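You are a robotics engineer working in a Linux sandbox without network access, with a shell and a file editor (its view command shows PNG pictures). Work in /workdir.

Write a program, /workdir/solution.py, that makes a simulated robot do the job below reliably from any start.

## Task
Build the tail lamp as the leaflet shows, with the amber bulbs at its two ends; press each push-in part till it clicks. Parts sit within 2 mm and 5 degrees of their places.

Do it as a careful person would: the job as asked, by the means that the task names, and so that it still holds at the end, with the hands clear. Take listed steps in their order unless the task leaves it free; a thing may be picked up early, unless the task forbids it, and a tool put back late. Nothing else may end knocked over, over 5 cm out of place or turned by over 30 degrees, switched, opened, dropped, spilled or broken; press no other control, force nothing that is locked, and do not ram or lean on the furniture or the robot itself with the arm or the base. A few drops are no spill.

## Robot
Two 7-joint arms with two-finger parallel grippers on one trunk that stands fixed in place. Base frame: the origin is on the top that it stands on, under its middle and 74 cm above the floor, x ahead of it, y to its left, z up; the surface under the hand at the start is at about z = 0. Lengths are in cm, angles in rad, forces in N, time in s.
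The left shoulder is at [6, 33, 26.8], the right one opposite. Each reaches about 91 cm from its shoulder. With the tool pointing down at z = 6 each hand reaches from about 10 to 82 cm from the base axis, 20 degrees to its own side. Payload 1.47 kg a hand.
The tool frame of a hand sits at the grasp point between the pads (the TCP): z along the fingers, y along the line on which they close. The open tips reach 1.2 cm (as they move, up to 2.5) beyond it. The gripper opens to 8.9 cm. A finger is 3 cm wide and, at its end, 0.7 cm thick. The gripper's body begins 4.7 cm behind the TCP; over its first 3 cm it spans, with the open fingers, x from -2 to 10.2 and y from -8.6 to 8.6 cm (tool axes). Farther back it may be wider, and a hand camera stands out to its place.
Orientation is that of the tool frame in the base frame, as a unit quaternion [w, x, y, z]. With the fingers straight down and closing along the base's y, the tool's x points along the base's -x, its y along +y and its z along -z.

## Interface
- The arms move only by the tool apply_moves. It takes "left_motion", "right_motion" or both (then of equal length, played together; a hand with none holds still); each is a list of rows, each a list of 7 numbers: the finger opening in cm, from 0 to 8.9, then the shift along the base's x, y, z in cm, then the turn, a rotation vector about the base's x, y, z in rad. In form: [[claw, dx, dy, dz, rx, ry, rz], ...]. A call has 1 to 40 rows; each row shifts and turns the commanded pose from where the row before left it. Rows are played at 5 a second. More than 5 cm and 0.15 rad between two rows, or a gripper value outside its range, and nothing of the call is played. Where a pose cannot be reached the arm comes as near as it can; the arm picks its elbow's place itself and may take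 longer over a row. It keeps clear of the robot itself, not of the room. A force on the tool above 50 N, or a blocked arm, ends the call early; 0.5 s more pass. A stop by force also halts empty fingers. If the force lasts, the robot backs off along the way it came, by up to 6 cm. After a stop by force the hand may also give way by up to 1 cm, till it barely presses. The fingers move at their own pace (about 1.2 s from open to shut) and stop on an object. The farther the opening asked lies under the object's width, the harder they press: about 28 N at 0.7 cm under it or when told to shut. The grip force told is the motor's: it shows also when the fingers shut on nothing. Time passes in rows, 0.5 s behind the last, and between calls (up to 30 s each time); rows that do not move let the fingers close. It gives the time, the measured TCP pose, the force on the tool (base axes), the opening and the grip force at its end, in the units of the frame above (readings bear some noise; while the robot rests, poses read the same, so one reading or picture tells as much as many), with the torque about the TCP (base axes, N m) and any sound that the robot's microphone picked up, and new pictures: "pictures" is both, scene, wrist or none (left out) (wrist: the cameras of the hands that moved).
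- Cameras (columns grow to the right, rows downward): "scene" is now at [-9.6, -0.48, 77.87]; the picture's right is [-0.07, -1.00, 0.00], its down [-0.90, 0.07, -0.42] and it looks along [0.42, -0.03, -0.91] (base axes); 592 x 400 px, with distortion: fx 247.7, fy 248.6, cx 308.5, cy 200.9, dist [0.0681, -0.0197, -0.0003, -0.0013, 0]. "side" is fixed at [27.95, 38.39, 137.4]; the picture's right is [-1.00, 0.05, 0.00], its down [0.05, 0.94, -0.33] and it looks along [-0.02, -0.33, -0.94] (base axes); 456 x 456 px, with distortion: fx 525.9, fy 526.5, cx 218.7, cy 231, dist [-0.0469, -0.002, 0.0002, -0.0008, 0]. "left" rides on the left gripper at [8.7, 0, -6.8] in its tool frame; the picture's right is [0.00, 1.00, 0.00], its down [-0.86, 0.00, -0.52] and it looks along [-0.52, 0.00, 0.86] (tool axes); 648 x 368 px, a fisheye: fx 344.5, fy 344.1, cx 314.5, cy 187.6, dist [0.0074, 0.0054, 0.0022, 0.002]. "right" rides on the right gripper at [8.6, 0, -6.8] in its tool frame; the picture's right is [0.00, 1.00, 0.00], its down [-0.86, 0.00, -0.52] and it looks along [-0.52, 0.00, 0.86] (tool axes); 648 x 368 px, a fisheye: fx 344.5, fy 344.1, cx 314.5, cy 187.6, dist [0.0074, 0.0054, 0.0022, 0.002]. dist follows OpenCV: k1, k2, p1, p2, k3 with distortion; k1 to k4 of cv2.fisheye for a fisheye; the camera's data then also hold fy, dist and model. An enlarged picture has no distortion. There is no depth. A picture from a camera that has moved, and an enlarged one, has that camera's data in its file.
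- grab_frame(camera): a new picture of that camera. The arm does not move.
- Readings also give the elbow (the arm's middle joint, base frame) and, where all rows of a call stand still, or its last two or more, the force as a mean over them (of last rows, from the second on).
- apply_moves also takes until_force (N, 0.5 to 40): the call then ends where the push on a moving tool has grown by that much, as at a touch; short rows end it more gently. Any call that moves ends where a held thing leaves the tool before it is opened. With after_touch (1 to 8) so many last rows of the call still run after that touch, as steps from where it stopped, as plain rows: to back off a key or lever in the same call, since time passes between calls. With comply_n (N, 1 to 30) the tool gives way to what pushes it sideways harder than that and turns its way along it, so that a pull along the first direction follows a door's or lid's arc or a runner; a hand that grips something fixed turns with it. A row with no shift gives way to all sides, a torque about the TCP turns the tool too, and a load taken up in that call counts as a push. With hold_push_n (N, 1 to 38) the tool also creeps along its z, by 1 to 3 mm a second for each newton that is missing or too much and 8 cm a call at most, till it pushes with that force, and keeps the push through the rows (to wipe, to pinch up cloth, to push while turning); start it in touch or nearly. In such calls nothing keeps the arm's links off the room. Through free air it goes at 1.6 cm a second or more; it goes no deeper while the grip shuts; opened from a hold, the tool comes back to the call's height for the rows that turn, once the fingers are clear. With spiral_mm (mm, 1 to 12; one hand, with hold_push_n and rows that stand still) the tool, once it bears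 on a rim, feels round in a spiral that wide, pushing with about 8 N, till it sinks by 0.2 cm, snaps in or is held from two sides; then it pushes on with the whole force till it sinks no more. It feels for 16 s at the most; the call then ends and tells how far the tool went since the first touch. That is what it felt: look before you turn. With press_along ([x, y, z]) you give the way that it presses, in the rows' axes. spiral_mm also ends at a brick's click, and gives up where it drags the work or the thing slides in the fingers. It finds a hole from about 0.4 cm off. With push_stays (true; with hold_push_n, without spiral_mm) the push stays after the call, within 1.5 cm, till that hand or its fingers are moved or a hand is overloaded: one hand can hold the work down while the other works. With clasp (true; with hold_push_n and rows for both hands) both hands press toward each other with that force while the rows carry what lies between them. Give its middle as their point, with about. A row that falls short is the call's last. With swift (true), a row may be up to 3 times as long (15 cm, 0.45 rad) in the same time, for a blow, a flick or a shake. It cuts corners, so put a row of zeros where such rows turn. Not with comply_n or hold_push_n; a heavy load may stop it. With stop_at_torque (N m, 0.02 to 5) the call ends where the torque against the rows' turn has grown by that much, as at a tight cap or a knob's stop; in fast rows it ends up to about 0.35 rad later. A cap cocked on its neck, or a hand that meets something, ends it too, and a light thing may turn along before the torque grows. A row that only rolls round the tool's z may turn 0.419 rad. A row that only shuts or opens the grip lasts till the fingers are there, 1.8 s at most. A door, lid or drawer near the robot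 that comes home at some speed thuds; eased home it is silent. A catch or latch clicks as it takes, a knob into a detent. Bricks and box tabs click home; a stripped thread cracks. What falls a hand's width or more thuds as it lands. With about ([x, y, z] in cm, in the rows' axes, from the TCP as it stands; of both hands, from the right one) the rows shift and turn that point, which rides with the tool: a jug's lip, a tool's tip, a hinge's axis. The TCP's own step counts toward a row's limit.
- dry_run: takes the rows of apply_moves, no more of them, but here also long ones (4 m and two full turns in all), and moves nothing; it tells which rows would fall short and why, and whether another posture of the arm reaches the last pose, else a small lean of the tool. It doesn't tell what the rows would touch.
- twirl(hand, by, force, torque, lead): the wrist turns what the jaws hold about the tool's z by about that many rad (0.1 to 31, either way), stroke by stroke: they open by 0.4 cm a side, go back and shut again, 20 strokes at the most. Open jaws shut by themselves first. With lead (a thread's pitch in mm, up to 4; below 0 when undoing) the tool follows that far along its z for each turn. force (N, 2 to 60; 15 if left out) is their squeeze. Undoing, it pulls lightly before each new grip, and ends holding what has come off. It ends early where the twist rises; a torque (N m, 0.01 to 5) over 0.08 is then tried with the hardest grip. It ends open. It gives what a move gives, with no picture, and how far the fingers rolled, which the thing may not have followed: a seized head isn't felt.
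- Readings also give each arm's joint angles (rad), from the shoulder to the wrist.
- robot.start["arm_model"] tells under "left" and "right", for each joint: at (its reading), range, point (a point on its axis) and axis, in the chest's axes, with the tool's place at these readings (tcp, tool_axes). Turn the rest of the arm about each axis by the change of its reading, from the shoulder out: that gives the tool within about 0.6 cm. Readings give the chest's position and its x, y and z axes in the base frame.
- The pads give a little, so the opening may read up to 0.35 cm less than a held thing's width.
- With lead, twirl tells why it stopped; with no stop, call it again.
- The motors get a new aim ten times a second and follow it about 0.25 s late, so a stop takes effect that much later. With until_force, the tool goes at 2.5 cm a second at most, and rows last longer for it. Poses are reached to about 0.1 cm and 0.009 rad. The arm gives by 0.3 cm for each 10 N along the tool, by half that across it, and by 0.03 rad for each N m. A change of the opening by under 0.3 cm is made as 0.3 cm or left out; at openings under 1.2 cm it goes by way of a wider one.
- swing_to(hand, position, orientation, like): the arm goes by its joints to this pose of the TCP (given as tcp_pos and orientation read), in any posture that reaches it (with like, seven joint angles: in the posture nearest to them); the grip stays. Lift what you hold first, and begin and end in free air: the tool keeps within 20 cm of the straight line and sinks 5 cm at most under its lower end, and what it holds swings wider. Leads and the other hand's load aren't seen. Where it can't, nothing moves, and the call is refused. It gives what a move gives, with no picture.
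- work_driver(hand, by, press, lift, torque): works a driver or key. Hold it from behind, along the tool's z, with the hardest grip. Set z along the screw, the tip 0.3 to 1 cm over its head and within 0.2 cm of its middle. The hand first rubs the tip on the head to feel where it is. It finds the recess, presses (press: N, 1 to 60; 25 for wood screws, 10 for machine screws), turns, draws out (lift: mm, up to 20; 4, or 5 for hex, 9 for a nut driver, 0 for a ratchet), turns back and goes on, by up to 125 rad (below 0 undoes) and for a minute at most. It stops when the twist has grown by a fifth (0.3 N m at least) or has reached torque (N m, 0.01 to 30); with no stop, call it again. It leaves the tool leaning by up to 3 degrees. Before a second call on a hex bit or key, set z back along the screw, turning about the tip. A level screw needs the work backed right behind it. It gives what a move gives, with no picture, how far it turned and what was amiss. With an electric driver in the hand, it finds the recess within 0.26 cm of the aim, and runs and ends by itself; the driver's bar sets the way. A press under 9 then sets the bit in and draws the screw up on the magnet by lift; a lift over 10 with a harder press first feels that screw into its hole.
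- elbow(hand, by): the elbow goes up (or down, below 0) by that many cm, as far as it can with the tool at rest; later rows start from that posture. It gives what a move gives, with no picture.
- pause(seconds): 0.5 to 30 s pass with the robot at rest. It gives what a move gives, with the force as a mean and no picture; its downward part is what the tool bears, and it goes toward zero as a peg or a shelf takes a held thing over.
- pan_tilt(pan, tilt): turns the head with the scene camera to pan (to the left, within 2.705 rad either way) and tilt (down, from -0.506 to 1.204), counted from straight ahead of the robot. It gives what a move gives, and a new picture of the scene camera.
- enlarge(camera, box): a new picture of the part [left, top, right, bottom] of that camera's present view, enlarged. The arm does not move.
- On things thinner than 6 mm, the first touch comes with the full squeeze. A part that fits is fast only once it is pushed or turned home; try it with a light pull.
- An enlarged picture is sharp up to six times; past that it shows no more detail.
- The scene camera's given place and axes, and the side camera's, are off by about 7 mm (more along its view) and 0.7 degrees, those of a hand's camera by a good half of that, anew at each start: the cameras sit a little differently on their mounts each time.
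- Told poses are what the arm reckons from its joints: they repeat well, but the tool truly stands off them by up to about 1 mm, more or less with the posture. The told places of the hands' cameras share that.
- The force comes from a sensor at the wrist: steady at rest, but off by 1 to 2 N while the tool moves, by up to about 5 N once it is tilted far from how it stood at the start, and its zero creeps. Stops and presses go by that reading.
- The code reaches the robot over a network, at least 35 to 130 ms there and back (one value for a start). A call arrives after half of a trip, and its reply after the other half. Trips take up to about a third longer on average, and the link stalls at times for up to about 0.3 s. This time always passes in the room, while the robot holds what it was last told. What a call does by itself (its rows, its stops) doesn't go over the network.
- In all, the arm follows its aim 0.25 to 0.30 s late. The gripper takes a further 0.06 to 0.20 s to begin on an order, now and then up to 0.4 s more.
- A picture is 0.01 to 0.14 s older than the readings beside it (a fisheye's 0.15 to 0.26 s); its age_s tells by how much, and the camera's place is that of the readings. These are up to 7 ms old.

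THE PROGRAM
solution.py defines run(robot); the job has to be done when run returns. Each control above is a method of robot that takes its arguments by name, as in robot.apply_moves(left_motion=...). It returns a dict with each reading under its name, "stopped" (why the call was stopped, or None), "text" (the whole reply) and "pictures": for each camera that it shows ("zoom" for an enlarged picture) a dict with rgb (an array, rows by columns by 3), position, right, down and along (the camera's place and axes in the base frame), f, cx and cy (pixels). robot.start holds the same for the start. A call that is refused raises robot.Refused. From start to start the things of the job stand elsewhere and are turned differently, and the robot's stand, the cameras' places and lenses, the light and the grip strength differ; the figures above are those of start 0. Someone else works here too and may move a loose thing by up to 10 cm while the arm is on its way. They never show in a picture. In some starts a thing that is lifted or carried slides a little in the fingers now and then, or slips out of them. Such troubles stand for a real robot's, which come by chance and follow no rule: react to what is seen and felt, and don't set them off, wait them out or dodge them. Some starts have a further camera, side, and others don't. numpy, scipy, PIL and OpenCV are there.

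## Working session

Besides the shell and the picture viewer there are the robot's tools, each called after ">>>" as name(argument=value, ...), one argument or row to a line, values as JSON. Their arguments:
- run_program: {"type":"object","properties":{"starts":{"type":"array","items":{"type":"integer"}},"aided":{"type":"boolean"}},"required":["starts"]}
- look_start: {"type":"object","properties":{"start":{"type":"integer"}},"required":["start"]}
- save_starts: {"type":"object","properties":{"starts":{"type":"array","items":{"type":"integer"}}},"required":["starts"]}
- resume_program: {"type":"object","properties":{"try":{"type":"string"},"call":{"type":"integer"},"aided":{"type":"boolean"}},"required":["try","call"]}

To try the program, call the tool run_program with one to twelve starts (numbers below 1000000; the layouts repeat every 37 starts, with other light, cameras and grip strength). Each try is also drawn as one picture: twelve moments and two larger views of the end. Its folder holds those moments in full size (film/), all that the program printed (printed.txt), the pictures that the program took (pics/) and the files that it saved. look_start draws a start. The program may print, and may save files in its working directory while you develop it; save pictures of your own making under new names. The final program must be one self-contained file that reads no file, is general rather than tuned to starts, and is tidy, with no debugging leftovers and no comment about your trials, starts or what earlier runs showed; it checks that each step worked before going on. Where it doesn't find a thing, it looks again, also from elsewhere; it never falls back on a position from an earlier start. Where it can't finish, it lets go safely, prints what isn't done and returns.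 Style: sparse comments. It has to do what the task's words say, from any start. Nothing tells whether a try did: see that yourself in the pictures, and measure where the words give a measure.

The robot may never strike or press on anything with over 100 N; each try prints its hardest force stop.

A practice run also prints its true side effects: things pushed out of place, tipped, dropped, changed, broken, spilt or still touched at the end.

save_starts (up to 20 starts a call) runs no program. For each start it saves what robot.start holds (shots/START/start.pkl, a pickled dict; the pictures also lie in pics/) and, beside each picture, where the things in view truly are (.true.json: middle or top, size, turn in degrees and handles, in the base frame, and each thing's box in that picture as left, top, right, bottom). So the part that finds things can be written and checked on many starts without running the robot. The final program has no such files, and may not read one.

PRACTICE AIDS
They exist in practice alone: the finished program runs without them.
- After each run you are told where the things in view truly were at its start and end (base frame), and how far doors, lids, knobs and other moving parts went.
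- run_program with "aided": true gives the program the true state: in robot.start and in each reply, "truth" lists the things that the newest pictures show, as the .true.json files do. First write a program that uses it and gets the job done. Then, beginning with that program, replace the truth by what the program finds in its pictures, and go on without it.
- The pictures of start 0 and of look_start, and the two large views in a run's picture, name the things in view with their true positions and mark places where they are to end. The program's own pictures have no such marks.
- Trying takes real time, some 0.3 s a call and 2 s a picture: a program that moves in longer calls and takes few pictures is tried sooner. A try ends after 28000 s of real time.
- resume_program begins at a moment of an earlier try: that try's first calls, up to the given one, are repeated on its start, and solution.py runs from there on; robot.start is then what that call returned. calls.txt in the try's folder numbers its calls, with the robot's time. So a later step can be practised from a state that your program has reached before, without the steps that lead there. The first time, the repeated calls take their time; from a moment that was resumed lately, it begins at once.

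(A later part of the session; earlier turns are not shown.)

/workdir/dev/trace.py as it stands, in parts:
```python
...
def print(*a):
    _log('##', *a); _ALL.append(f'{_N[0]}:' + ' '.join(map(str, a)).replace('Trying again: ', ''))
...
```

```bash
cd /workdir && cat src/e_arm.py; cat dev/chain.py | head -120; ls dev
```

```text
# ---------------------------------------------------------------- moving

class Trouble(Exception):
    """A step did not go as planned; it may be tried again. Round the place, if one is given, things are not as they were seen."""

    def __init__(self, text, place=None):
        super().__init__(text)
        self.place = None if place is None else place * (1, 1, 0) + Z


class NoWay(Trouble):
    """The arm cannot get to a posture from where it is."""


class Refusal(Trouble):
    """The robot did not take a call."""


# A picture in which nothing shows can make a fit fail.
FAULTS = (Trouble, ValueError, IndexError, cv2.error)


def steps(a, b, step, most):
    whole = np.r_[b[:3, 3] - a[:3, 3], rotvec(b[:3, :3] @ a[:3, :3].T)]
    n = int(np.clip(np.ceil(max(norm(whole[:3]) / step, norm(whole[3:]) / 0.1)), 1, most))
    return [whole / n] * n


class Arm:
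    def __init__(self, cell, side):
        self.cell, self.side = cell, side
        self.claw = OPEN
        self.mount = np.eye(4)
        self.offset, self.told = np.zeros(3), np.eye(4)
        self.white = np.zeros(3)
        self.part, self.span = None, 0.0
        self.bent = np.zeros(3)
        self.goal, self.shunned = None, []

    def read(self, name):
        return np.array(self.cell.state[f"{self.side}_{name}"], float)

    @property
    def joints(self):
        return self.read("joint angles")

    @property
    def width(self):
        return float(self.read("gripper_width"))

    @property
    def squeezing(self):
        return self.read("grip_force") > 1.2

    @property
    def tool(self):
        w, x, y, z = self.read("orientation")
        return pose(self.read("tcp_pos") + self.offset, Rotation.from_quat([x, y, z, w]).as_matrix())

    @property
    def aim(self):
        """The pose from which the next rows count."""
        told = shifted(self.told, self.offset)
        error = difference(told, self.tool)
        return told if norm(error[:3]) < 0.16 and norm(error[3:]) < 0.03 else self.tool

    @property
    def other(self):
        return next(arm for arm in self.cell.arms.values() if arm is not self)

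    @property
    def tips(self):
        """The outermost points of the fingers and of what they hold."""
        tips = oblong(1.6, self.claw / 2 + 1.2, 2.5)
        if self.part:
            corners = self.part.kind.shape.corners
            tips = np.vstack([tips, move(self.part.pose, block(*corners.max(0)[:2], 0, corners[:, 2].max()))])
        return tips

    def above(self, T, more=0.0):
        """The pose over T at which the hand may travel."""
        return shifted(T, uphill(T[:3, 3]) * max(self.cell.floor + 0.6 + more - move(T, self.tips)[:, 2].min(), 0))

    def gaps(self, q, travel=False, beside=WAITING):
        """For each posture, its gaps to the room, the things, the robot and the other arm.

        The fingers count only in travel, when they also have to stay before the robot."""
        room, floor, frames, sizes = self.cell.room, self.cell.floor, links(self.side, q), BALLS[:, 5]
        places, guards = balls(frames), balls(frames, GUARD)
        under = floor if travel else self.cell.skyline(places, sizes) * (LINK < 3)
        to_head = np.hypot(places[:, LINK < 2, 0] + 4, places[:, LINK < 2, 1]) - 14
        to_shoulder = norm(guards - SHOULDER[self.other.side] * (1, 0.85, 0.925)) - 9
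        to_robot = np.minimum(gap_to_robot(guards, 0), to_shoulder) - GUARD[:, 4] - 0.6 * travel
        to_other = norm(places[:, :, None] - balls(links(self.other.side, beside))[0]) - sizes[:, None] - sizes - 2 - travel
        gaps = [room.gap(places, BALLS[:, 4]), places[..., 2] - sizes - under, to_head, to_robot, to_other.min(2)]
        if travel:
            tips = balls(frames, np.insert(self.tips, 0, 3, axis=1))
            gaps += [room.gap(tips, 1.0), gap_to_robot(tips, 0), tips[..., 2] - floor, tips[..., 0] + 4, 78 - tips[..., 2]]
        return np.stack([gap.min(1) for gap in gaps], 1)

    def strain(self, q, margin):
        """How awkward each posture is: near a joint's end, elbow low, wrist twisted, or near something."""
        ends = np.minimum(q - LOWEST, HIGHEST - q)
        elbow = links(self.side, q)[0][:, 1, 2]
        twisted = np.maximum(np.abs(q[:, [0, 2, 4]]) - 1.0, 0).sum(1)
        gap = np.minimum(self.gaps(q).min(1), 3)
        barred = (gap < margin) | (ends.min(1) < 0.04 * margin)
        return 8 * np.maximum(0.3 - ends, 0).sum(1) + 0.15 * np.maximum(45 - elbow, 0) + twisted + 0.5 * (3 - gap) + 99 * barred

    def posture(self, *poses, margin=0.0):
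        """The best posture at the first pose from which the arm can slide on through the others, and its cost."""
        q = postures(self.side, poses[0])
        if not len(q):
            return None, np.inf
        cost, before = self.strain(q, margin), q
        for T in poses[1:]:
            after = postures(self.side, T)
            if not len(after):
                return None, np.inf
            steps = norm((before[:, None] - after) * (0.5, 1, 0.5, 1, 1, 1, 1))
            nearest = steps.argmin(1)
            cost = np.maximum(cost, self.strain(after, margin)[nearest]) + 8 * np.maximum(steps.min(1) - 0.35, 0)
            before = after[nearest]
        best = (cost + 0.35 * norm((q - self.joints) * (1, 1, 1, 1, 1, 1, 0.3))).argmin()
        return (q[best], cost[best]) if cost[best] < 50 else (None, np.inf)

    def leg(self, a, b, least):
        """Stops on the straight way between two postures that keep the tool near its line; None if that way is not free."""
        t = np.linspace(0, 1, int(8 + 7 * np.abs(b - a).max()))[:, None]
        q = a + (b - a) * t
        if (self.gaps(q, True, self.other.joints) < least).any():
            return None
        tcp = links(self.side, q)[0][:, 3]
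        if norm(tcp - tcp[0] - (tcp[-1] - tcp[0]) * t).max() < 16 and tcp[:, 2].min() > min(tcp[0, 2], tcp[-1, 2]) - 3.5:
            return [b]
        return [a + (b - a) * k / 3 for k in (1, 2, 3)]

    def lifted(self, q, height):
        """A posture near q with the tool at least that high."""
        for _ in range(3):
            z = links(self.side, q + np.vstack([np.zeros(7), 0.01 * np.eye(7)]))[0][:, 3, 2]
            slope = (z[1:] - z[0]) / 0.01
            q = np.clip(q + slope * max(height - z[0], 0) / (slope @ slope), LOWEST, HIGHEST - 0.06)
        return q

    def detours(self, start, goal):
        """Lists of stops between two postures: lifted, and drawn ever more toward a raised posture."""
        height = links(self.side, [start, goal])[0][:, 3, 2].min() + 5
        for pull, shares in product((0, 0.1, 0.2, 0.35, 0.6, 1), ((0.5,), (0.2, 0.5, 0.8), (0, 0.5, 1))):
            stops = start + np.outer(shares, goal - start)
            for raised in (REACHING, WAITING):
                yield [self.lifted(q + pull * (raised - q) * (np.arange(7) < 6), height) for q in stops]

    def explore(self, start, goal, least):
        """Stops of a free way, found by growing a tree of short steps from each end."""
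        trees, random = ([[start]], [[goal]]), self.cell.random
        for k in range(3000):
            own, other = trees[k % 2], trees[1 - k % 2]
            middle = random.dirichlet([0.2] * 4) @ (start, goal, REACHING, WAITING)
            target = np.clip(random.normal(middle, 0.6), LOWEST + 0.06, HIGHEST - 0.06)
            path = own[norm(np.array([p[-1] for p in own]) - target).argmin()]
            q = path[-1] + (target - path[-1]) * min(random.uniform(0.1, 0.8) / norm(target - path[-1]), 1)
            if self.leg(path[-1], q, least):
                own.append(path + [q])
                rest = other[norm(np.array([p[-1] for p in other]) - q).argmin()]
                if self.leg(q, rest[-1], least):
                    yield (own[-1] + rest[::-1])[::1 - 2 * (k % 2)][1:-1]

    def route(self, goal):
        """A free way to the goal, with as few stops as may be."""
        start = self.joints
        least = np.minimum(self.gaps([start, goal], True, self.other.joints).min(0) - 0.2, 0.3)
        for stops in chain([[]], self.detours(start, goal), self.explore(start, goal, least)):
            stops = [start, *stops, goal]
            if all(self.leg(a, b, least) for a, b in zip(stops, stops[1:])):
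                for k in range(len(stops) - 2, 0, -1):
                    if self.leg(stops[k - 1], stops[k + 1], least):
                        stops.pop(k)
                return [q for a, b in zip(stops, stops[1:]) for q in self.leg(a, b, least)]
        raise NoWay("there is no free way for the arm")

    def swing(self, q):
        """Goes to a posture. A stretch that the robot refuses is halved, and a short one is done in rows."""
        if q is None:
            raise Trouble("a pose is out of reach")
        stops, refusals = self.route(q), 0
        while stops:
            origins, axes = links(self.side, stops[0])
            T = pose(origins[0, 3], axes[0, 3])
            x, y, z, w = Rotation.from_matrix(T[:3, :3]).as_quat().tolist()
            try:
                self.cell.call("swing_to", hand=self.side, position=(T[:3, 3] - self.offset).tolist(),
                               orientation=[w, x, y, z], like=stops[0].tolist())
                self.told = shifted(T, -self.offset)
            except Refusal:
                refusals += 1
                if refusals > 16:
                    raise NoWay("the arm found no way") from None
                if np.abs(stops[0] - self.joints).max() > 0.3:
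                    stops.insert(0, (stops[0] + self.joints) / 2)
                    continue
                self.rows(steps(self.aim, T, 1.5, 20) + [REST])
            if self.cell.state["stopped"]:
                raise Trouble(f"the arm stopped: {self.cell.state['stopped']}")
            stops.pop(0)
            astray = norm(links(self.side, self.joints)[0] - origins).max() > 6 and (stops or self.gaps(self.joints).min() < 0)
            if astray or norm((self.tool - T)[:3, 3]) > 1.5:
                raise NoWay("the arm did not get where it should")

    def motion(self, rows):
        return {f"{self.side}_motion": [[float(self.claw), *map(float, row)] for row in rows]}

    def rows(self, rows, **options):
        aim, whole = self.aim, np.sum(rows, axis=0)
        self.told = pose(aim[:3, 3] + whole[:3] - self.offset, turn(whole[3:]) @ aim[:3, :3])
        return self.cell.call("apply_moves", **self.motion(rows), **options)

    def hover(self, T, way=Z, slow=0.0):
        """Goes to the height for travel over the way to T."""
        self.goal = T
        self.rise()
        choices = (self.posture(self.above(shifted(T, way * slow), more), T)[0] for more in (0, 1.5, 3))
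        self.swing(next((q for q in choices if q is not None), None))

    def descend(self, T, slow, way=Z, pace=0.15):
        """Comes down to T, over the last stretch slowly and against that way; tells how far short of T it met something."""
        start = shifted(T, way * slow)
        over = shifted(start, uphill(start[:3, 3]) * max(self.aim[2, 3] - start[2, 3], 0))
        rows = steps(self.aim, over, 0.5, 3) + steps(over, start, 0.5, 15) + [REST] + steps(start, T, pace, 20) + [REST]
        coarse = steps(self.aim, over, 1, 1) + steps(over, start, 1, 6) + steps(start, T, 1, 1)
        if "meet the robot" in self.cell.ask("dry_run", **self.motion(coarse))["text"]:
            raise Trouble("the hand would meet the robot")
        stopped = self.rows(rows, until_force=3.5)["stopped"]
        short = (self.tool - T)[:3, 3]
        if not stopped and norm(short) > 0.35:
            raise Trouble("the arm falls short")
        if short @ way > slow + 0.3:
            raise Trouble("the hand met something on its way down", T[:3, 3])
        return short @ way if stopped else 0.0

    def push(self, force, **options):
        """Presses downward, and tells whether it kept that up. The arm stays bent by the push till it rises."""
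        stages = (0.55 * force, force) if force > 25 else (force,)
        stopped = any(self.rows([REST] * 7, hold_push_n=stage, press_along=[0, 0, -1], **options)["stopped"] for stage in stages)
        inward = unit((SHOULDER[self.side] - self.tool[:3, 3]) * (1, 1, 0))
        self.bent = np.zeros(3) if stopped else -0.048 * force * Z + 0.024 * max(force - 5, 0) * inward * ("comply_n" in options)
        return not stopped

    def grip(self, opening):
        if abs(opening - self.claw) > 0.05:
            self.claw = float(np.clip(opening, 0, OPEN))
            self.rows([REST] * 2)

    def release(self, by=0.6):
        part, self.part = self.part, None
        self.grip(self.span + by)
        return Part(part.kind, self.tool @ part.pose)

    def rise(self):
        height = self.above(self.aim)[2, 3] - self.aim[2, 3]
        if height > 0.3:
            up, bent, self.bent = uphill(self.aim[:3, 3]), self.bent, np.zeros(3)
            slow = [np.r_[0.25 * up - bent * (k == 0), 0, 0, 0] for k in range(4)]
            self.rows(slow + steps(pose(), pose(up * max(height - 1, 0)), 1.5, 30) + [REST])

    def park(self):
        if np.abs(self.joints - WAITING)[:6].max() > 0.15:
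            self.rise()
            self.swing(np.r_[WAITING[:6], np.clip(self.joints[6], -2.5, 2.5)])
# offline: plan chains with routes on a kinematic stand-in
exec(open('/workdir/dev/fake.py').read())
def fkT(side,q):
    o,a=links(side,q); return poses(a[:,3],o[:,3])
def track(side,q,T):
    for _ in range(60):
        Ts=fkT(side,q+np.vstack([np.zeros(7),1e-4*np.eye(7)]))
        e=np.r_[T[:3,3]-Ts[0,:3,3],10*rotvec(T[:3,:3]@Ts[0,:3,:3].T)]
        if norm(e)<.02: break
        J=np.array([np.r_[t[:3,3]-Ts[0,:3,3],10*rotvec(t[:3,:3]@Ts[0,:3,:3].T)] for t in Ts[1:]]).T/1e-4
        q=q+np.linalg.pinv(J)@(e*min(1,1.5/norm(e)))
    return q
WID=[0]; WORST=[9]
def _swing(a,q):
    if q is None: raise Trouble('a pose is out of reach')
    a.route(q); a.cell.robot.put(a.side,q)
def _rows(a,rows,**o):
    T=a.tool; q=a.joints
    for row in rows:
        T=pose(T[:3,3]+row[:3],turn(row[3:])@T[:3,:3]); q=track(a.side,q,T)
        w=a.claw; f=np.array([(0,s*(w/2+out),fingertip(w)-back) for s in(-1,1) for out,back in((-0.2,0.9),(0.05,1.9))])
        WORST[0]=min(WORST[0],gap_to_robot(balls(links(a.side,q),GUARD),GUARD[:,4]).min(),gap_to_robot(move(T,f),1).min())
    a.cell.robot.put(a.side,q); a.cell.state[a.side+'_gripper_width']=max(a.claw,WID[0]); return {'stopped':None}
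Arm.swing,Arm.rows=_swing,_rows; Fake.dry_run=lambda s,**k:{'text':''}
_shove=Job.shove
def shove(j,arm,part):
    terrain=j.terrain(); arm,plan=j.choose(arm,j.terrain(part),lambda pl:pl.shove(part,terrain))
    if plan: j.use(arm).rise(); arm.claw=0; arm.hover(plan[0]); part.pose=shifted(part.pose,.7*plan[1]); INFO.append(' top' if plan[2] else ' side')
    return bool(plan)
Job.shove=shove
_pick=Job.pick; INFO=[]
def pick(j,arm,part,g,w): WID[0]=w; INFO.append(f' {arm.side[0]}{tl(part.pose@g):.0f}'); _pick(j,arm,part,g,w)
Job.pick=pick
_sd=Job.set_down
def sd(j,arm,T): INFO.append(f'/{tl(T):.0f}'); _sd(j,arm,T); p=j.loose[-1]; p.pose=shifted(p.pose,-Z*move(p.pose,p.kind.shape.corners)[:,2].min()); INFO.append(f'>{p.middle[:2].round()}t{np.degrees(tilt(p.pose)):.0f}')
Job.set_down=sd
def trychain(j,part,seat,others=(),quiet=False):
    j.loose=[*others,part];t=time.time();INFO[:]=[f'{part.kind.name} {part.middle.round(1)} t{np.degrees(tilt(part.pose)):.0f} y{np.degrees(np.arctan2(part.pose[1,2],part.pose[0,2])):.0f}:']; WORST[0]=9; ok=False
    for a in j.arms.values(): a.part,a.shunned=None,[]; j.robot.put(a.side,WAITING)
    for n in range(7):
        part.tries+=1
        try:
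            arms=j.arms_for(part.middle,part.kind.side); a=j.use(arms[0]); a.claw=OPEN
            st=Planner(a,j.terrain(part)).viewpoints(part.middle,19+part.kind.shape.radius,3)
            if st: a.swing(st[-1])
            arm,plan=j.choose(a,j.terrain(part),lambda pl:pl.direct(part,j.housing@seat))
            if plan: j.pick(arm,part,*plan[:2]); arm.hover(plan[2]@plan[0]); INFO.append(' DIRECT'); ok=True; break
            if not j.restage(arm,part,seat):
                m=part.middle; WID[0]=0
                if not j.shove(arm,part): INFO.append(' NONE');break
                INFO.append(f' shove{(part.middle-m)[:2].round(1)}')
            part=j.loose[-1]
        except Trouble as e:
            INFO.append(f' !{e}')
            if any(a.part for a in j.arms.values()): break
            for a in j.arms.values(): a.shunned,a.goal=a.shunned+[a.goal]*(a.goal is not None),None
    if not quiet or not ok or any('!' in x for x in INFO) or WORST[0]<.1: print(''.join(INFO),'gap %.1f %.0fs'%(WORST[0],time.time()-t),flush=True)
    return ok
def upto(j,kind): j.fitted=[Part(k,s) for k in LEAFLET_ORDER[:LEAFLET_ORDER.index(kind)] for s in k.seats]
at.py
bias.py
cal1.pkl
cal1.py
cal2.pkl
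cal2.py
cell0.py
chain.py
col.py
col2.py
dry.py
dry2.py
dry3.py
dry4.py
dry_b.pkl
dry_c.pkl
dry_x.pkl
e1.py
e10.py
e11.py
e12.py
e13.py
e14.py
e15.py
e2.py
e3.py
e4.py
e5.py
e6.py
e7.py
e8.py
e9.py
ed.py
endcheck.py
errs.py
explib.py
fake.py
go_on.py
holds.py
inhand.py
ins.py
kin0.py
lg.sh
lv.py
m2.py
meas.py
meas2.py
mk.sh
mont.py
mounts.pkl
off.py
routes.py
sh.sh
stag.py
sw.py
t.py
t2.py
t_cal.py
t_dim.py
t_dim2.py
t_dim3.py
t_find.py
t_gr.py
trace.py
v_find.py
v_hand.py
vb.py
walls.py
```

```bash
cd /workdir && ls runs/039_start245/pics | sed -n '1,4p'; python - <<'E'
import re
for s in (240,245):
    L=[l.split() for l in open(f'runs/039_start{s}/calls.txt')]
    print(s,len(L),L[-1])
L=[l.strip() for l in open('runs/039_start245/calls.txt')]
out=[];
for l in L[520:]:
    p=l.split()
    out.append(p[0]+':'+p[1]+p[3][:2])
print(' '.join(out[:260]))
E
cat runs/039_start245/printed.txt; ls runs/037_start60; cat src/d_parts.py
```

```text
000_left.json
000_left.png
000_right.json
000_right.png
240 3177 ['3177', '5365.6', 's', 'swing_to']
245 912 ['912', '2484.1', 's', 'swing_to']
521:1072.5ap 522:1075.4ap 523:1076.4sw 524:1077.6pa 525:1077.7en 526:1079.9sw 527:1082.3sw 528:1083.4pa 529:1083.5en 530:1086.2sw 531:1087.5sw 532:1088.7pa 533:1088.8en 534:1120.7ap 535:1122.0sw 536:1124.6sw 537:1125.7pa 538:1125.8en 539:1129.0sw 540:1130.1pa 541:1130.2en 542:1132.8sw 543:1133.9pa 544:1134.0en 545:1166.3ap 546:1170.4sw 547:1170.5dr 548:1175.7ap 549:1178.5ap 550:1180.8ap 551:1183.1ap 552:1184.7sw 553:1186.3sw 554:1188.7sw 555:1191.0sw 556:1192.1pa 557:1192.2en 558:1195.3sw 559:1196.4pa 560:1196.6en 561:1199.3sw 562:1200.4pa 563:1200.5en 564:1231.4sw 565:1232.5pa 566:1232.7en 567:1235.9sw 568:1237.0pa 569:1237.1en 570:1239.6sw 571:1240.7pa 572:1240.8en 573:1273.1ap 574:1275.4sw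 575:1275.5dr 576:1283.2ap 577:1285.4ap 578:1288.2ap 579:1290.7ap 580:1292.2sw 581:1293.3pa 582:1293.5en 583:1295.3sw 584:1296.5pa 585:1296.6en 586:1299.3sw 587:1300.5pa 588:1300.6en 589:1332.4ap 590:1333.9sw 591:1335.0pa 592:1335.1en 593:1337.2sw 594:1338.3pa 595:1338.4en 596:1340.4sw 597:1341.5pa 598:1341.6en 599:1374.1sw 600:1376.3sw 601:1377.8sw 602:1380.1sw 603:1380.3dr 604:1388.7ap 605:1390.9ap 606:1393.8ap 607:1395.5sw 608:1397.0sw 609:1398.5sw 610:1400.8sw 611:1402.0pa 612:1402.1en 613:1404.0sw 614:1405.2pa 615:1405.3en 616:1407.3sw 617:1408.4pa 618:1408.5en 619:1440.0sw 620:1441.1pa 621:1441.2en 622:1443.2sw 623:1444.3pa 624:1444.4en 625:1446.4sw 626:1447.5pa 627:1447.6en 628:1479.8ap 629:1482.5sw 630:1482.6dr 631:1490.5ap 632:1495.2ap 633:1498.0ap 634:1500.6ap 635:1502.7sw 636:1503.8pa 637:1503.9en 638:1506.0sw 639:1507.1pa 640:1507.2en 641:1511.0sw 642:1512.6sw 643:1513.7pa 644:1513.9en 645:1544.7sw 646:1545.8pa 647:1545.9en 648:1547.8sw 649:1549.5sw 650:1551.8sw 651:1552.9pa 652:1553.1en 653:1555.6sw 654:1556.7pa 655:1556.8en 656:1589.1sw 657:1591.7sw 658:1592.8pa 659:1592.9en 660:1595.4sw 661:1596.5pa 662:1596.7en 663:1598.2sw 664:1600.5sw 665:1602.1sw 666:1603.3pa 667:1603.4en 668:1634.2sw 669:1635.4pa 670:1635.5en 671:1638.0sw 672:1640.5sw 673:1642.8sw 674:1643.9pa 675:1644.0en 676:1646.5sw 677:1647.7pa 678:1647.8en 679:1680.1sw 680:1681.7sw 681:1683.9sw 682:1686.1sw 683:1686.2dr 684:1694.4ap 685:1696.7ap 686:1699.5ap 687:1701.4sw 688:1702.9sw 689:1704.3sw 690:1706.6sw 691:1707.7pa 692:1707.8en 693:1710.4sw 694:1711.5pa 695:1711.7en 696:1713.1sw 697:1715.8sw 698:1717.2sw 699:1718.3pa 700:1718.5en 701:1749.3sw 702:1750.5pa 703:1750.6en 704:1752.2sw 705:1756.2sw 706:1758.1sw 707:1759.2pa 708:1759.4en 709:1762.0sw 710:1763.2pa 711:1763.4en 712:1796.4ap 713:1800.4sw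 714:1802.4sw 715:1803.5sw 716:1803.7dr 717:1811.6ap 718:1813.9ap 719:1816.8ap 720:1819.3ap 721:1821.4sw 722:1822.5pa 723:1822.6en 724:1824.5sw 725:1828.7sw 726:1829.8pa 727:1830.1en 728:1832.2sw 729:1833.3pa 730:1833.4en 731:1865.2ap 732:1866.2sw 733:1867.3pa 734:1867.5en 735:1870.6sw 736:1871.7pa 737:1871.8en 738:1873.4sw 739:1876.0sw 740:1877.4sw 741:1878.5pa 742:1878.6en 743:1911.0ap 744:1912.5sw 745:1915.0sw 746:1916.4sw 747:1916.5dr 748:1920.9ap 749:1922.6ap 750:1925.0ap 751:1927.6ap 752:1928.8sw 753:1930.5sw 754:1932.1sw 755:1933.4sw 756:1934.8sw 757:1935.9pa 758:1936.0en 759:1938.3sw 760:1940.1sw 761:1941.2pa 762:1941.3en 763:1944.4sw 764:1945.5pa 765:1945.6en 766:1977.5ap 767:1978.4sw 768:1979.5pa 769:1979.6en 770:1982.8sw 771:1983.9pa 772:1984.0en 773:1986.6sw 774:1988.2sw 775:1989.3pa 776:1989.4en 777:2021.7ap 778:2023.9sw 779:2027.7sw 780:2028.9sw
Trying again: a pose is out of reach.
Trying again: a pose is out of reach.
Not fitted: small lens, round reflector, round reflector, grommet, grommet, steel collar, steel collar, relay.
calls.txt
film
film.png
log.pkl
log.txt
pics
printed.txt
solution.py
swings.pkl


# ---------------------------------------------------------------- the parts (origin: the middle of the foot; z up when fitted)

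class Kind:
    """One sort of part.

    colours, marks: shapes, each with the cue that it shows; the first find the part, the second tell its twins apart
    twins, flips: poses with the same outline, and poses upside down that look much like it
    body: what the fingers take: half sizes along x and y (one radius if round), bottom and top
    stem, end: the same for one that stands on its head; the half size of the ends of one that may be taken between them
    entry: the height of the foot where it meets the mouth of its seat
    rests: the slopes at which it may be put down
    pitch, slant: the best lean of the fingers to its axis, and the greatest (in degrees) with which it is fitted
    bite, force: the least depth of a grasp, and the push that it takes to click"""

    def __init__(self, name, side, shape, colours, body, seats, entry, marks=(), twins=(), rests=(0,),
                 squeeze=0.8, pitch=0.0, slant=50, force=30, stem=None, end=None, flips=(), bite=0.3):
        self.name, self.side, self.shape, self.colours, self.marks, self.twins = name, side, shape, colours, list(marks), twins
        self.half, self.low, self.top = np.resize(body[:-2], 2), body[-2], body[-1]
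        self.round, self.stem, self.end, self.flips, self.bite = len(body) == 3, stem, end, flips, bite
        self.seats, self.depth = [pose(seat) for seat in seats], entry - seats[0][2]
        self.rests, self.squeeze, self.pitch, self.slant, self.force = rests, squeeze, pitch, slant, force
        self.height = shape.corners[:, 2].max()
        self.looks = colours + [(shape, None)]
        self.swell = 0.012 / self.half.min()


def spins(n):
    return [pose(R=turn(Z * yaw)) for yaw in np.arange(n) * TAU / 2 / n]


def cup_kind():
    bowl, rim = lathe((1.5, 0), (2.4, 0.9), (2.4, 1.8)), lathe((2.4, 1.77), (2.4, 1.8))
    shape = Shape([bowl], [ring(2.4, 1.8), ring(2.27, 1.8), ring(1.27, 0.3)], clear=1)
    return Kind("reflector cup", "left", shape, [(Shape([bowl]), grey), (Shape([rim], hidden=[bowl - 0.05 * Z]), grey)],
                (2.4, 0.9, 1.8), [(x, 0, FLOOR) for x in SOCKETS], 3.8, rests=(0, 0.7, 1.25, 1.7))


def bulb_kind(name, cue, wedge, r, top, filament, seats, entry):
    neck = wedge[2]
    dome = [(r * np.cos(a), top - r * (1 - np.sin(a))) for a in np.linspace(0, 1.5, 7)]
    bulb, base = lathe((0.81 * r, neck), (r, neck + 0.43 * r), *dome, n=32), block(*wedge[:2], 0, neck, r=0.04)
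    (x0, z0), (x1, z1), (_, z2) = filament
    thread = wire([(x0, 0, z0), (x1, 0, z1), (0, 0, z2), (-x1, 0, z1), (-x0, 0, z0)], 0.021)
    stub = lathe((wedge[0] * 0.7, 0), (wedge[0] * 0.7, neck), n=12)
    colours = [(Shape([bulb, stub] if cue is glass else [bulb]), cue)]
    marks = [(Shape([base], [oblong(*wedge, r=0.04)], clear=1), None), (Shape(thread, clear=4), shade)]
    return Kind(name, "left", Shape([bulb], hidden=[base], clear=2), colours, (r, neck + 0.43 * r, top - 0.87 * r),
                seats, entry, marks, spins(36), (0, TAU / 4), slant=10, force=21, end=0.25, flips=[pose(Z * (neck + top), DOWN)])


def lens_kind(name, cue, hx, hy, top, ribs, seats):
    r = 0.27
    box = np.vstack([oblong(hx, hy, 0, r=0.5)] + [oblong(hx - inset, hy - inset, top - r + r * np.sin(a), r=0.5 - inset)
                                                  for a in np.linspace(0, TAU / 4, 4) for inset in [r - r * np.cos(a)]])
    bars = [block(0.15, hy - 0.55, top - 0.4, top - 0.3, x) for x in (np.arange(ribs) - (ribs - 1) / 2) * 0.6]
    size, middle = np.array([hx, hy, top / 2]), pose((0, 0, top / 2))
    turns = [R for R in Rotation.create_group("O").as_matrix() if np.abs(np.abs(R) @ size - size).max() < 0.35]
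    twins = [middle @ pose(R=R) @ inv(middle) for R in turns if R[:, 0].sum() > 0]
    return Kind(name, "right", Shape([box]), [(Shape([box]), cue)], (hx, hy, 0.2, top - 0.4), seats, RIM,
                [(Shape(bars, clear=ribs), light)], twins, rests=(0, TAU / 4))


def reflector_kind():
    pin, disc = lathe((0.3, 0), (0.35, 0.1), (0.35, 1.0), n=16), lathe((1.59, 1.0), (1.59, 1.77))
    face = lathe((1.5, 1.77), (1.5, 1.81), (0.7, 1.94))
    colours = [(Shape([face], hidden=[disc, pin]), red), (Shape([disc, pin], hidden=[face]), black)]
    return Kind("round reflector", "right", Shape([disc, face, pin]), colours, (1.59, 1.0, 1.77),
                [(s * PIN_X, LEDGE_Y, 1.8) for s in (-1, 1)], FLOOR, rests=(0.65, 1.25, 1.7))


def stud_kind(name, cue, stem, neck, head, top, bore, bevel, foot, entry, **handling):
    solids = [lathe((head - bevel, neck), (head, neck + bevel), (head, top - bevel), (head - bevel, top), n=32),
              lathe((stem - 0.06, 0), (stem, 0.08), (stem, neck), n=24)]
    shape = Shape(solids, [ring(head - bevel, top), ring(bore, top - bevel / 2), ring(bore, 0)])
    return Kind(name, "left", shape, [(Shape(solids), cue)], (head, neck + bevel, top - bevel),
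                [(s * TAB_X, 0, foot) for s in (-1, 1)], entry, stem=([stem], 0.05, neck - 0.12), end=0.8 * stem, **handling)


def relay_kind():
    base, can = lathe((1.43, 1.02), (1.43, 1.52)), lathe((1.385, 1.52), (1.385, 4.07), (1.235, 4.22))
    blades = [block(0.05, 0.3, 0, 1.02, x) for x in (-0.6, 0.6)]
    colours = [(Shape([can], hidden=[base]), blue), (Shape([base], hidden=[can]), black)]
    return Kind("relay", "right", Shape([can, base], [ring(1.235, 4.22), ring(1.43, 1.02)], blades), colours, (1.39, 1.52, 4.07),
                [(0, RELAY_Y, 2.38)], 3.29, [(Shape(blades, hidden=[base, can]), brass)], spins(36), (0, TAU / 4),
                pitch=-0.55, slant=30)


LARGE = ((0.66, 0.2, 0.9), 0.98, 3.8, ((0.19, 0.9), (0.39, 2.48), (0, 2.62)))
SMALL = ((0.41, 0.11, 0.7), 0.56, 2.5, ((0.11, 0.7), (0.22, 1.68), (0, 1.78)))
CUP, REFLECTOR, RELAY = cup_kind(), reflector_kind(), relay_kind()
AMBER = bulb_kind("amber bulb", amber, *LARGE, [(x, 0, 2.9) for x in SOCKETS[::3]], 3.8)
CLEAR = bulb_kind("clear bulb", glass, *LARGE, [(x, 0, 2.9) for x in SOCKETS[1:3]], 3.8)
SMALL_BULB = bulb_kind("small bulb", glass, *SMALL, [(0, LEDGE_Y, 2.9)], 3.6)
INDICATOR = lens_kind("indicator lens", grey, 2.9, 2.9, 4.5, 8, [(x, 0, 2.85) for x in SOCKETS[::3]])
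RED_LENS = lens_kind("red lens", red, 5.7, 2.9, 4.5, 17, [(0, 0, 2.85)])
SMALL_LENS = lens_kind("small lens", grey, 2.1, 1.3, 3.2, 5, [(0, LEDGE_Y, 2.85)])
GROMMET = stud_kind("grommet", black, 0.66, 0.93, 1.1, 1.85, 0.43, 0.13, 1.45, TAB_TOP,
                    rests=(0, 1.17, 1.75), squeeze=0.45, bite=0.5)
COLLAR = stud_kind("steel collar", zinc, 0.4, 1.7, 0.8, 2.21, 0.28, 0.02, 1.6, 3.3, rests=(0, 1.33, 1.85))
COLLAR_STEM = Shape([COLLAR.shape.solids[1].corners], hidden=[COLLAR.shape.solids[0].corners])
BULBS = (AMBER, CLEAR, SMALL_BULB)
LEAFLET_ORDER = (CUP, *BULBS, INDICATOR, RED_LENS, SMALL_LENS, REFLECTOR, GROMMET, COLLAR, RELAY)
PLAINEST_FIRST = (RED_LENS, RELAY, AMBER, CUP, REFLECTOR, COLLAR, GROMMET, INDICATOR, SMALL_LENS, CLEAR, SMALL_BULB)


class Part:
    def __init__(self, kind, T, score=1.0):
        self.kind, self.pose, self.score = kind, T, score
        self.tries, self.earlier, self.pressed, self.sheathed = 0, [], False, False

    @property
    def middle(self):
        return move(self.pose, self.kind.shape.middle)

    @property
    def top(self):
        return (self.kind.shape.corners @ self.pose[2, :3]).max() + self.pose[2, 3]

    @property
    def yaw(self):
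        """Of a held part: the turn about its axis that brings the fingers' line onto y."""
        return np.arctan2(self.pose[1, 0], self.pose[1, 1])

    @property
    def thing(self):
        return self.kind.shape, self.pose

    def overlaps(self, other):
        return any(s.depth(move(inv(a.pose), b.middle[None]))[0] > -0.6 * min(b.kind.half.min(), 1.0)
                   for a, b in ((self, other), (other, self)) for s in a.kind.shape.solids)
```

```bash
cd /workdir && cat dev/fake.py; sed -n '/small lens/,$p' runs/037_start60/log.txt | grep -n -i "room\|shove\|restage\|pick\|inspect" | head -50; grep -n -i "room\|wall" runs/037_start60/log.txt | head; cat dev/trace.py | head -80
```

```text
# offline planning bench: a Job with a kinematic stand-in for the robot
import sys,pickle,glob,time,os,re
os.environ['OMP_NUM_THREADS']='1'
for f in 'a_geom b_kin c_cues c_view d_lamp d_parts d_find e_arm f_plan g_cell h_job'.split(): exec(compile(open(f'/workdir/src/{f}.py').read(),f,'exec'))
np.set_printoptions(precision=2,suppress=True,linewidth=190)
class Fake:
    class Refused(Exception): pass
    def __init__(s):
        s.start={}
        for side in SHOULDER: s.put(side,WAITING); s.start[side+'_gripper_width']=8.9; s.start[side+'_grip_force']=20
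    def put(s,side,q):
        o,a=links(side,q); x,y,z,w=Rotation.from_matrix(a[0,3]).as_quat()
        s.start.update({side+'_joint angles':list(q),side+'_tcp_pos':o[0,3],side+'_orientation':[w,x,y,z]})
def bench(H=pose((33,0,0),turn(Z*1.57)),right=-56):
    r=Fake(); j=Job(r); j.housing=H; j.room.right=right; j.room.back=72; j.room.left=58; j.room.leaflet=pose((56,3,0)); j.room.half=21.5
    j.fixtures=fixtures(j.room); stamp(j.fixed,j.fixtures); return r,j
def lying(kind,x,y,slope,k=0,z=0): return Part(kind,resting(kind,np.array([x,y,z],float),slope)[k])
def tl(T): return np.degrees(np.arccos(np.clip(-T[2,2],-1,1)))
56:> inspect <reflector cup [37.88 43.17  1.99] t6 y0 s0.51>
61:< inspect  = [left [V18 V19 V20]] <reflector cup [37.82 43.19  1.76] t0 y-0 s0.51> 0.9s
63:< direct <reflector cup [37.82 43.19  1.76] t0 y-0 s0.51> {[33.83  3.46  2.8 ] t0 y-169} = [1.19 {[ 0.   -0.    3.25] t180 y-58} 4.80 {[33.83  3.46  2.6 ] t0 y-111}] pitch -0 tip [ 0.   -0.    0.95] pick tilt 0 0.3s
64:> pick left <reflector cup [37.82 43.19  1.76] t0 y-0 s0.51> {[ 0.   -0.    3.25] t180 y-58} 4.80
86:> inspect <reflector cup [33.89  3.46  3.7 ] t0 y-169 s1.00>
92:< inspect  = [left [V23 V24 V25]] <reflector cup [33.78  3.39  3.68] t1 y-0 s1.00> 1.2s
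98:> inspect <reflector cup [41.49 31.87  1.99] t5 y-0 s0.51>
103:< inspect  = [left [V26 V27 V28]] <reflector cup [41.55 31.91  1.78] t0 y-0 s0.51> 1.6s
105:< direct <reflector cup [41.55 31.91  1.78] t0 y-0 s0.51> {[27.45  2.25  2.8 ] t0 y-169} = [1.31 {[-0.  -0.   3.1] t180 y-118} 4.80 {[27.45  2.25  3.05] t0 y-66}] pitch -0 tip [-0.  -0.   0.8] pick tilt 0 0.3s
106:> pick left <reflector cup [41.55 31.91  1.78] t0 y-0 s0.51> {[-0.  -0.   3.1] t180 y-118} 4.80
127:> inspect <reflector cup [27.41  2.24  3.7 ] t0 y-169 s1.00>
133:< inspect  = [left [V31 V32 V33]] <reflector cup [27.44  2.28  3.7 ] t1 y-0 s1.00> 1.5s
139:> inspect <reflector cup [30.9  43.13  1.97] t4 y-0 s0.50>
144:< inspect  = [left [V34 V35 V36]] <reflector cup [30.84 43.19  1.76] t0 y-0 s0.50> 1.4s
146:< direct <reflector cup [30.84 43.19  1.76] t0 y-0 s0.50> {[22.    1.23  2.8 ] t0 y-169} = [1.34 {[ 0.   -0.    3.25] t180 y-58} 4.80 {[22.    1.23  2.6 ] t0 y-111}] pitch -0 tip [ 0.   -0.    0.95] pick tilt 0 0.4s
147:> pick left <reflector cup [30.84 43.19  1.76] t0 y-0 s0.50> {[ 0.   -0.    3.25] t180 y-58} 4.80
168:> inspect <reflector cup [22.    1.19  3.7 ] t0 y-169 s1.00>
174:< inspect  = [left [V39 V40 V41]] <reflector cup [22.06  1.22  3.68] t0 y0 s1.00> 1.2s
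180:> inspect <reflector cup [30.93 36.15  2.03] t4 y0 s0.45>
185:< inspect  = [left [V42 V43 V44]] <reflector cup [30.85 36.2   1.74] t0 y0 s0.45> 0.9s
187:< direct <reflector cup [30.85 36.2   1.74] t0 y0 s0.45> {[15.56 -0.02  2.8 ] t0 y-169} = [1.40 {[-0.    0.    3.25] t180 y104} 4.80 {[15.56 -0.02  2.6 ] t0 y117}] pitch -0 tip [-0.    0.    0.95] pick tilt 0 0.2s
188:> pick left <reflector cup [30.85 36.2   1.74] t0 y0 s0.45> {[-0.    0.    3.25] t180 y104} 4.80
209:> inspect <reflector cup [15.55  0.01  3.7 ] t0 y-169 s1.00>
215:< inspect  = [left [V47 V48 V49]] <reflector cup [15.59  0.02  3.69] t1 y-0 s1.00> 0.9s
221:> inspect <amber bulb [22.09 33.42  2.78] t2 y-0 s0.62>
228:< inspect  = [left [V50 V51 V52]] <amber bulb [22.08 33.4   2.77] t1 y125 s0.62> 1.1s
231:< direct <amber bulb [22.08 33.4   2.77] t1 y125 s0.62> {[33.83  3.44  2.9 ] t0 y-169} = [1.18 {[-0.   -0.    4.61] t180 y-102} 1.96 {[33.83  3.44  2.7 ] t0 y-169}] pitch -0 tip [-0.  -0.   2.1] pick tilt 1 0.2s
232:> pick right <amber bulb [22.08 33.4   2.77] t1 y125 s0.62> {[-0.   -0.    4.61] t180 y-102} 1.96
271:> inspect <amber bulb [21.57 25.8   2.75] t4 y-0 s0.56>
280:< inspect  = [left [V59 V60 V61]] <amber bulb [21.56 25.79  2.79] t2 y140 s0.56> 0.9s
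283:< direct <amber bulb [21.56 25.79  2.79] t2 y140 s0.56> {[15.58  0.12  2.9 ] t0 y-169} = [1.18 {[-0.   -0.    4.61] t180 y-146} 1.96 {[15.58  0.12  2.7 ] t0 y11}] pitch -0 tip [-0.  -0.   2.1] pick tilt 2 0.3s
284:> pick right <amber bulb [21.56 25.79  2.79] t2 y140 s0.56> {[-0.   -0.    4.61] t180 y-146} 1.96
308:> inspect <clear bulb [23.85 43.71  3.08] t0 y-0 s0.47>
316:< inspect  = [left [V64 V65 V66]] <clear bulb [23.88 43.7   3.01] t0 y90 s0.47> 1.0s
318:< direct <clear bulb [23.88 43.7   3.01] t0 y90 s0.47> {[27.34  2.25  2.9 ] t0 y-169} = [1.53 {[-0.   -0.25  4.72] t170 y-90} 1.96 {[27.34  2.25  2.7 ] t0 y11}] pitch 10 tip [0.   0.18 2.25] pick tilt 10 0.5s
319:> pick left <clear bulb [23.88 43.7   3.01] t0 y90 s0.47> {[-0.   -0.25  4.72] t170 y-90} 1.96
340:> inspect <clear bulb [27.45 38.56  1.79] t90 y-178 s0.46>
348:< inspect  = [left [V69 V70 V71]] <clear bulb [27.42 38.54  1.83] t91 y93 s0.46> 0.9s
352:> restage left <clear bulb [27.42 38.54  1.83] t91 y93 s0.46> {[2.75 0.   2.9 ] t0 y0}
353:< direct <clear bulb [28.8  16.95  1.9 ] t0 y-130 s1.00> {[21.99  1.19  2.9 ] t0 y-169} = [1.26 {[-0.   -0.    4.61] t180 y-135} 1.96 {[21.99  1.19  2.7 ] t0 y11}] pitch -0 tip [-0.  -0.   2.1] pick tilt 0 0.3s
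354:< direct <clear bulb [39.45 18.6   1.9 ] t0 y-10 s1.00> {[21.99  1.19  2.9 ] t0 y-169} = [1.10 {[-0.   -0.    4.61] t180 y-135} 1.96 {[21.99  1.19  2.7 ] t0 y11}] pitch -0 tip [-0.  -0.   2.1] pick tilt 0 0.3s
355:< direct <clear bulb [48.3 39.   1.9] t0 y-40 s1.00> {[21.99  1.19  2.9 ] t0 y-169} = [1.18 {[-0.   -0.    4.61] t180 y-135} 1.96 {[21.99  1.19  2.7 ] t0 y11}] pitch -0 tip [-0.  -0.   2.1] pick tilt 0 0.2s
356:> pick left <clear bulb [27.42 38.54  1.83] t91 y93 s0.46> {[-0.34  1.94  3.55] t150 y100} 1.96
368:< restage  = True  1.0s
371:> inspect <clear bulb [48.3  38.95  1.8 ] t0 y-40 s1.00>
380:< inspect  = [left [V72 V73 V74]] <clear bulb [48.22 38.9   1.91] t0 y140 s1.00> 0.9s
382:< direct <clear bulb [48.22 38.9   1.91] t0 y140 s1.00> {[21.99  1.19  2.9 ] t0 y-169} = [1.18 {[ 0.   -0.    4.61] t180 y-80} 1.96 {[21.99  1.19  2.7 ] t0 y-169}] pitch -0 tip [ 0.  -0.   2.1] pick tilt 0 0.2s
383:> pick left <clear bulb [48.22 38.9   1.91] t0 y140 s1.00> {[ 0.   -0.    4.61] t180 y-80} 1.96
404:> inspect <small bulb [28.16 26.19  2.12] t1 y0 s0.56>
412:< inspect  = [left [V77 V78 V79]] <small bulb [28.16 26.23  2.16] t0 y150 s0.56> 1.0s
576:> make_room left <small lens [ 17.05 -38.69   1.24] t90 y162 s0.56>
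595:> make_room right <small lens [ 17.01 -38.68   1.3 ] t90 y162 s0.56>
619:> make_room right <small lens [ 17.39 -39.15   1.37] t90 y162 s0.56>
635:> make_room right <small lens [ 17.36 -39.16   1.39] t89 y162 s0.56>
678:> make_room right <small lens [ 15.85 -45.54   1.34] t90 y159 s0.63>
693:> make_room right <small lens [ 15.86 -45.56   1.35] t90 y159 s0.63>
723:> make_room right <small lens [ 16.08 -45.24   1.35] t90 y159 s0.63>
740:> make_room right <small lens [ 16.07 -45.26   1.34] t90 y158 s0.63>
765:> make_room right <small lens [ 16.32 -44.8    1.34] t90 y159 s0.63>
782:> make_room right <small lens [ 16.3  -44.83   1.38] t90 y159 s0.63>


# ---- development trace (never part of the final program)
import os, sys, resource, pickle, time, traceback, builtins
cv2.setNumThreads(1)
np.set_printoptions(precision=2, suppress=True, linewidth=200)
_LOG = None; _N = [0]; _PICS = []; _T0 = time.time(); _ALL = []; _SW = []
def _log(*a):
    builtins.print(*a, file=_LOG, flush=True)
def print(*a):
    _log('##', *a); _ALL.append(f'{_N[0]}:' + ' '.join(map(str, a)).replace('Trying again: ', ''))
def _p(T): return f'{T[:3,3]} t{np.degrees(tilt(T)):.0f} y{np.degrees(heading(T)):.0f}'
def _fmt(x):
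    if isinstance(x, Part): return f'<{x.kind.name} {x.middle} t{np.degrees(tilt(x.pose)):.0f} y{np.degrees(heading(x.pose)):.0f} s{x.score:.2f}>'
    if isinstance(x, Kind): return x.name
    if isinstance(x, Arm): return x.side
    if isinstance(x, View): return f'V{getattr(x,"n","")}'
    if isinstance(x, np.ndarray): return '{' + _p(x) + '}' if x.shape == (4, 4) else str(x) if x.size < 8 else f'array{x.shape}'
    if isinstance(x, (list, tuple)): return '[' + ' '.join(_fmt(y) for y in x[:5]) + ']'
    if isinstance(x, float): return f'{x:.2f}'
    return str(x)[:40]
_call = Cell.call
def _traced(self, name, **k):
    _N[0] += 1
    q0 = self.arms[k['hand']].joints if 'hand' in k else None
    try: return _call(self, name, **k)
    except Refusal as e:
        _log(f'  {_N[0]} {name} REFUSED', str(e)[:200]); raise
    finally:
        side = k.get('hand') or ('left' if 'left_motion' in k else 'right' if 'right_motion' in k else None)
        if name == 'swing_to': _SW.append((side, q0, k['like'], self.arms[side].joints, self.arms[side].other.joints))
        if not side and self.state['heard']: _log(f'  {_N[0]} {name} HEARD', self.state['heard'])
        if side:
            a = self.arms[side]; s = self.state
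            o = ' '.join(f'{x}={y}' for x, y in k.items() if x in ('until_force', 'hold_push_n', 'spiral_mm'))
            d = np.sum(k[side + '_motion'], 0)[1:4] if name == 'apply_moves' else ''
            _log(f'  {_N[0]} {name[:5]} {side[0]} {d} {o} -> {a.tool[:3,3]} t{np.degrees(np.arccos(min(1,-a.tool[2,2]))):.0f} F{a.read("force")} w{a.width:.2f} g{a.read("grip_force"):.0f}', 'HEARD ' + str(s['heard']) if s['heard'] else '', 'STOP ' + s['stopped'].split(':', 1)[-1].split(';')[0].replace('the force on the tool changed by as much as was asked', 'touch')[:70] if s['stopped'] else '', s.get(f'the {side} tool went since the first touch', '') if 'spiral_mm' in k else '')
        if name == 'enlarge':
            _PICS.append(dict(n=_N[0], cam=k['camera'], tag='', pic={x: y for x, y in self.state['pictures']['zoom'].items() if x != 'rgb'}, truth=self.state.get('truth')))
Cell.call = _traced
_picture = Cell.picture
def _tpicture(self, arm, target, radius):
    v = _picture(self, arm, target, radius); v.n = len(_PICS) - 1
    _PICS[-1].update(tag=sys._getframe(1).f_code.co_name + '/' + sys._getframe(2).f_code.co_name, mount=arm.mount, white=arm.white, tool=arm.tool, width=arm.width, housing=self.housing, leaflet=(self.room.leaflet, self.room.half),
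                     held=arm.part and (arm.part.kind.name, arm.part.pose, arm.part.score), fits=[])
    return v
Cell.picture = _tpicture
def _wrap(owner, name, after=None):
    f = getattr(owner, name) if owner else globals()[name]
    def g(*a, **k):
        args = ' '.join(_fmt(x) for x in (a[1:] if owner else a[:2] if name == 'find' else a[:1] if name in ('find_held', 'refit_housing', 'best_twin') else a)); t = time.process_time()
        if owner in (Job, Cell): _log(f'> {name} {args}')
        r = f(*a, **k)
        extra = after(a, r) if after else ''
        if r is not None or extra or owner not in (Job, Cell): _log(f'< {name}', '' if owner in (Job, Cell) else args, '=', _fmt(r), extra or '', f'{time.process_time() - t:.1f}s')
        return r
    setattr(owner, name, g) if owner else globals().__setitem__(name, g)
def _inspected(a, r):
    for v in r[1]: _PICS[v.n]['fits'].append((a[1].kind.name, a[1].pose))
    return _fmt(a[1])
def _surveyed(a, r):
    for p in _PICS[-4:]: p['fits'] = [(q.kind.name, q.pose) for q in a[0].loose]
    return '\n   ' + '\n   '.join(_fmt(p) for p in a[0].loose) + '\n   doubtful ' + ' '.join(_fmt(p) for p in a[0].doubtful)
def _held(a, r):
    _PICS[a[0].n]['fits'].append((r.kind.name, a[1].tool @ r.pose)); d = r.pose @ inv(a[1].part.pose)
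    return f'moved {r.middle - a[1].part.middle} {rotvec(d[:3,:3])}'
def _housed(a, r):
    for v in a[0]: _PICS[v.n]['fits'].append(('housing', r[0]))
    return f'moved {move(r[0], a[2]) - move(a[1], a[2])} {difference(a[1], r[0])[5]:.3f}'
for _n in ('pick', 'insert', 'press', 'restage', 'make_room', 'shove', 'put_aside', 'work_on', 'standing_out', 'set_down'): _wrap(Job, _n)
_wrap(Job, 'line_up')
_wrap(Cell, 'inspect', _inspected); _wrap(Cell, 'survey', _surveyed); _wrap(Cell, 'search'); _wrap(Cell, 'refind_housing')
_wrap(Planner, 'direct', lambda a, r: r and f'pitch {np.degrees(np.arcsin(-r[1][2,0])):.0f} tip {r[1][:3,3] + r[1][:3,2] * fingertip(r[2])} pick tilt {np.degrees(np.arccos(min(1,-(a[1].pose @ r[1])[2,2]))):.0f}')
_wrap(None, 'find'); _wrap(None, 'find_held', _held); _wrap(None, 'refit_housing', _housed); _wrap(None, 'best_twin')
_wrap(None, 'calibrate', lambda a, r: r and f'{difference(np.eye(4), r[0])} agree {[round(agreement([v], [(HOUSING, None)], r[1]), 2) for v in a[0]]}')
_run = run
def run(robot):
    global _LOG
    _LOG = open('log.txt', 'w')
    try: _run(robot)
```

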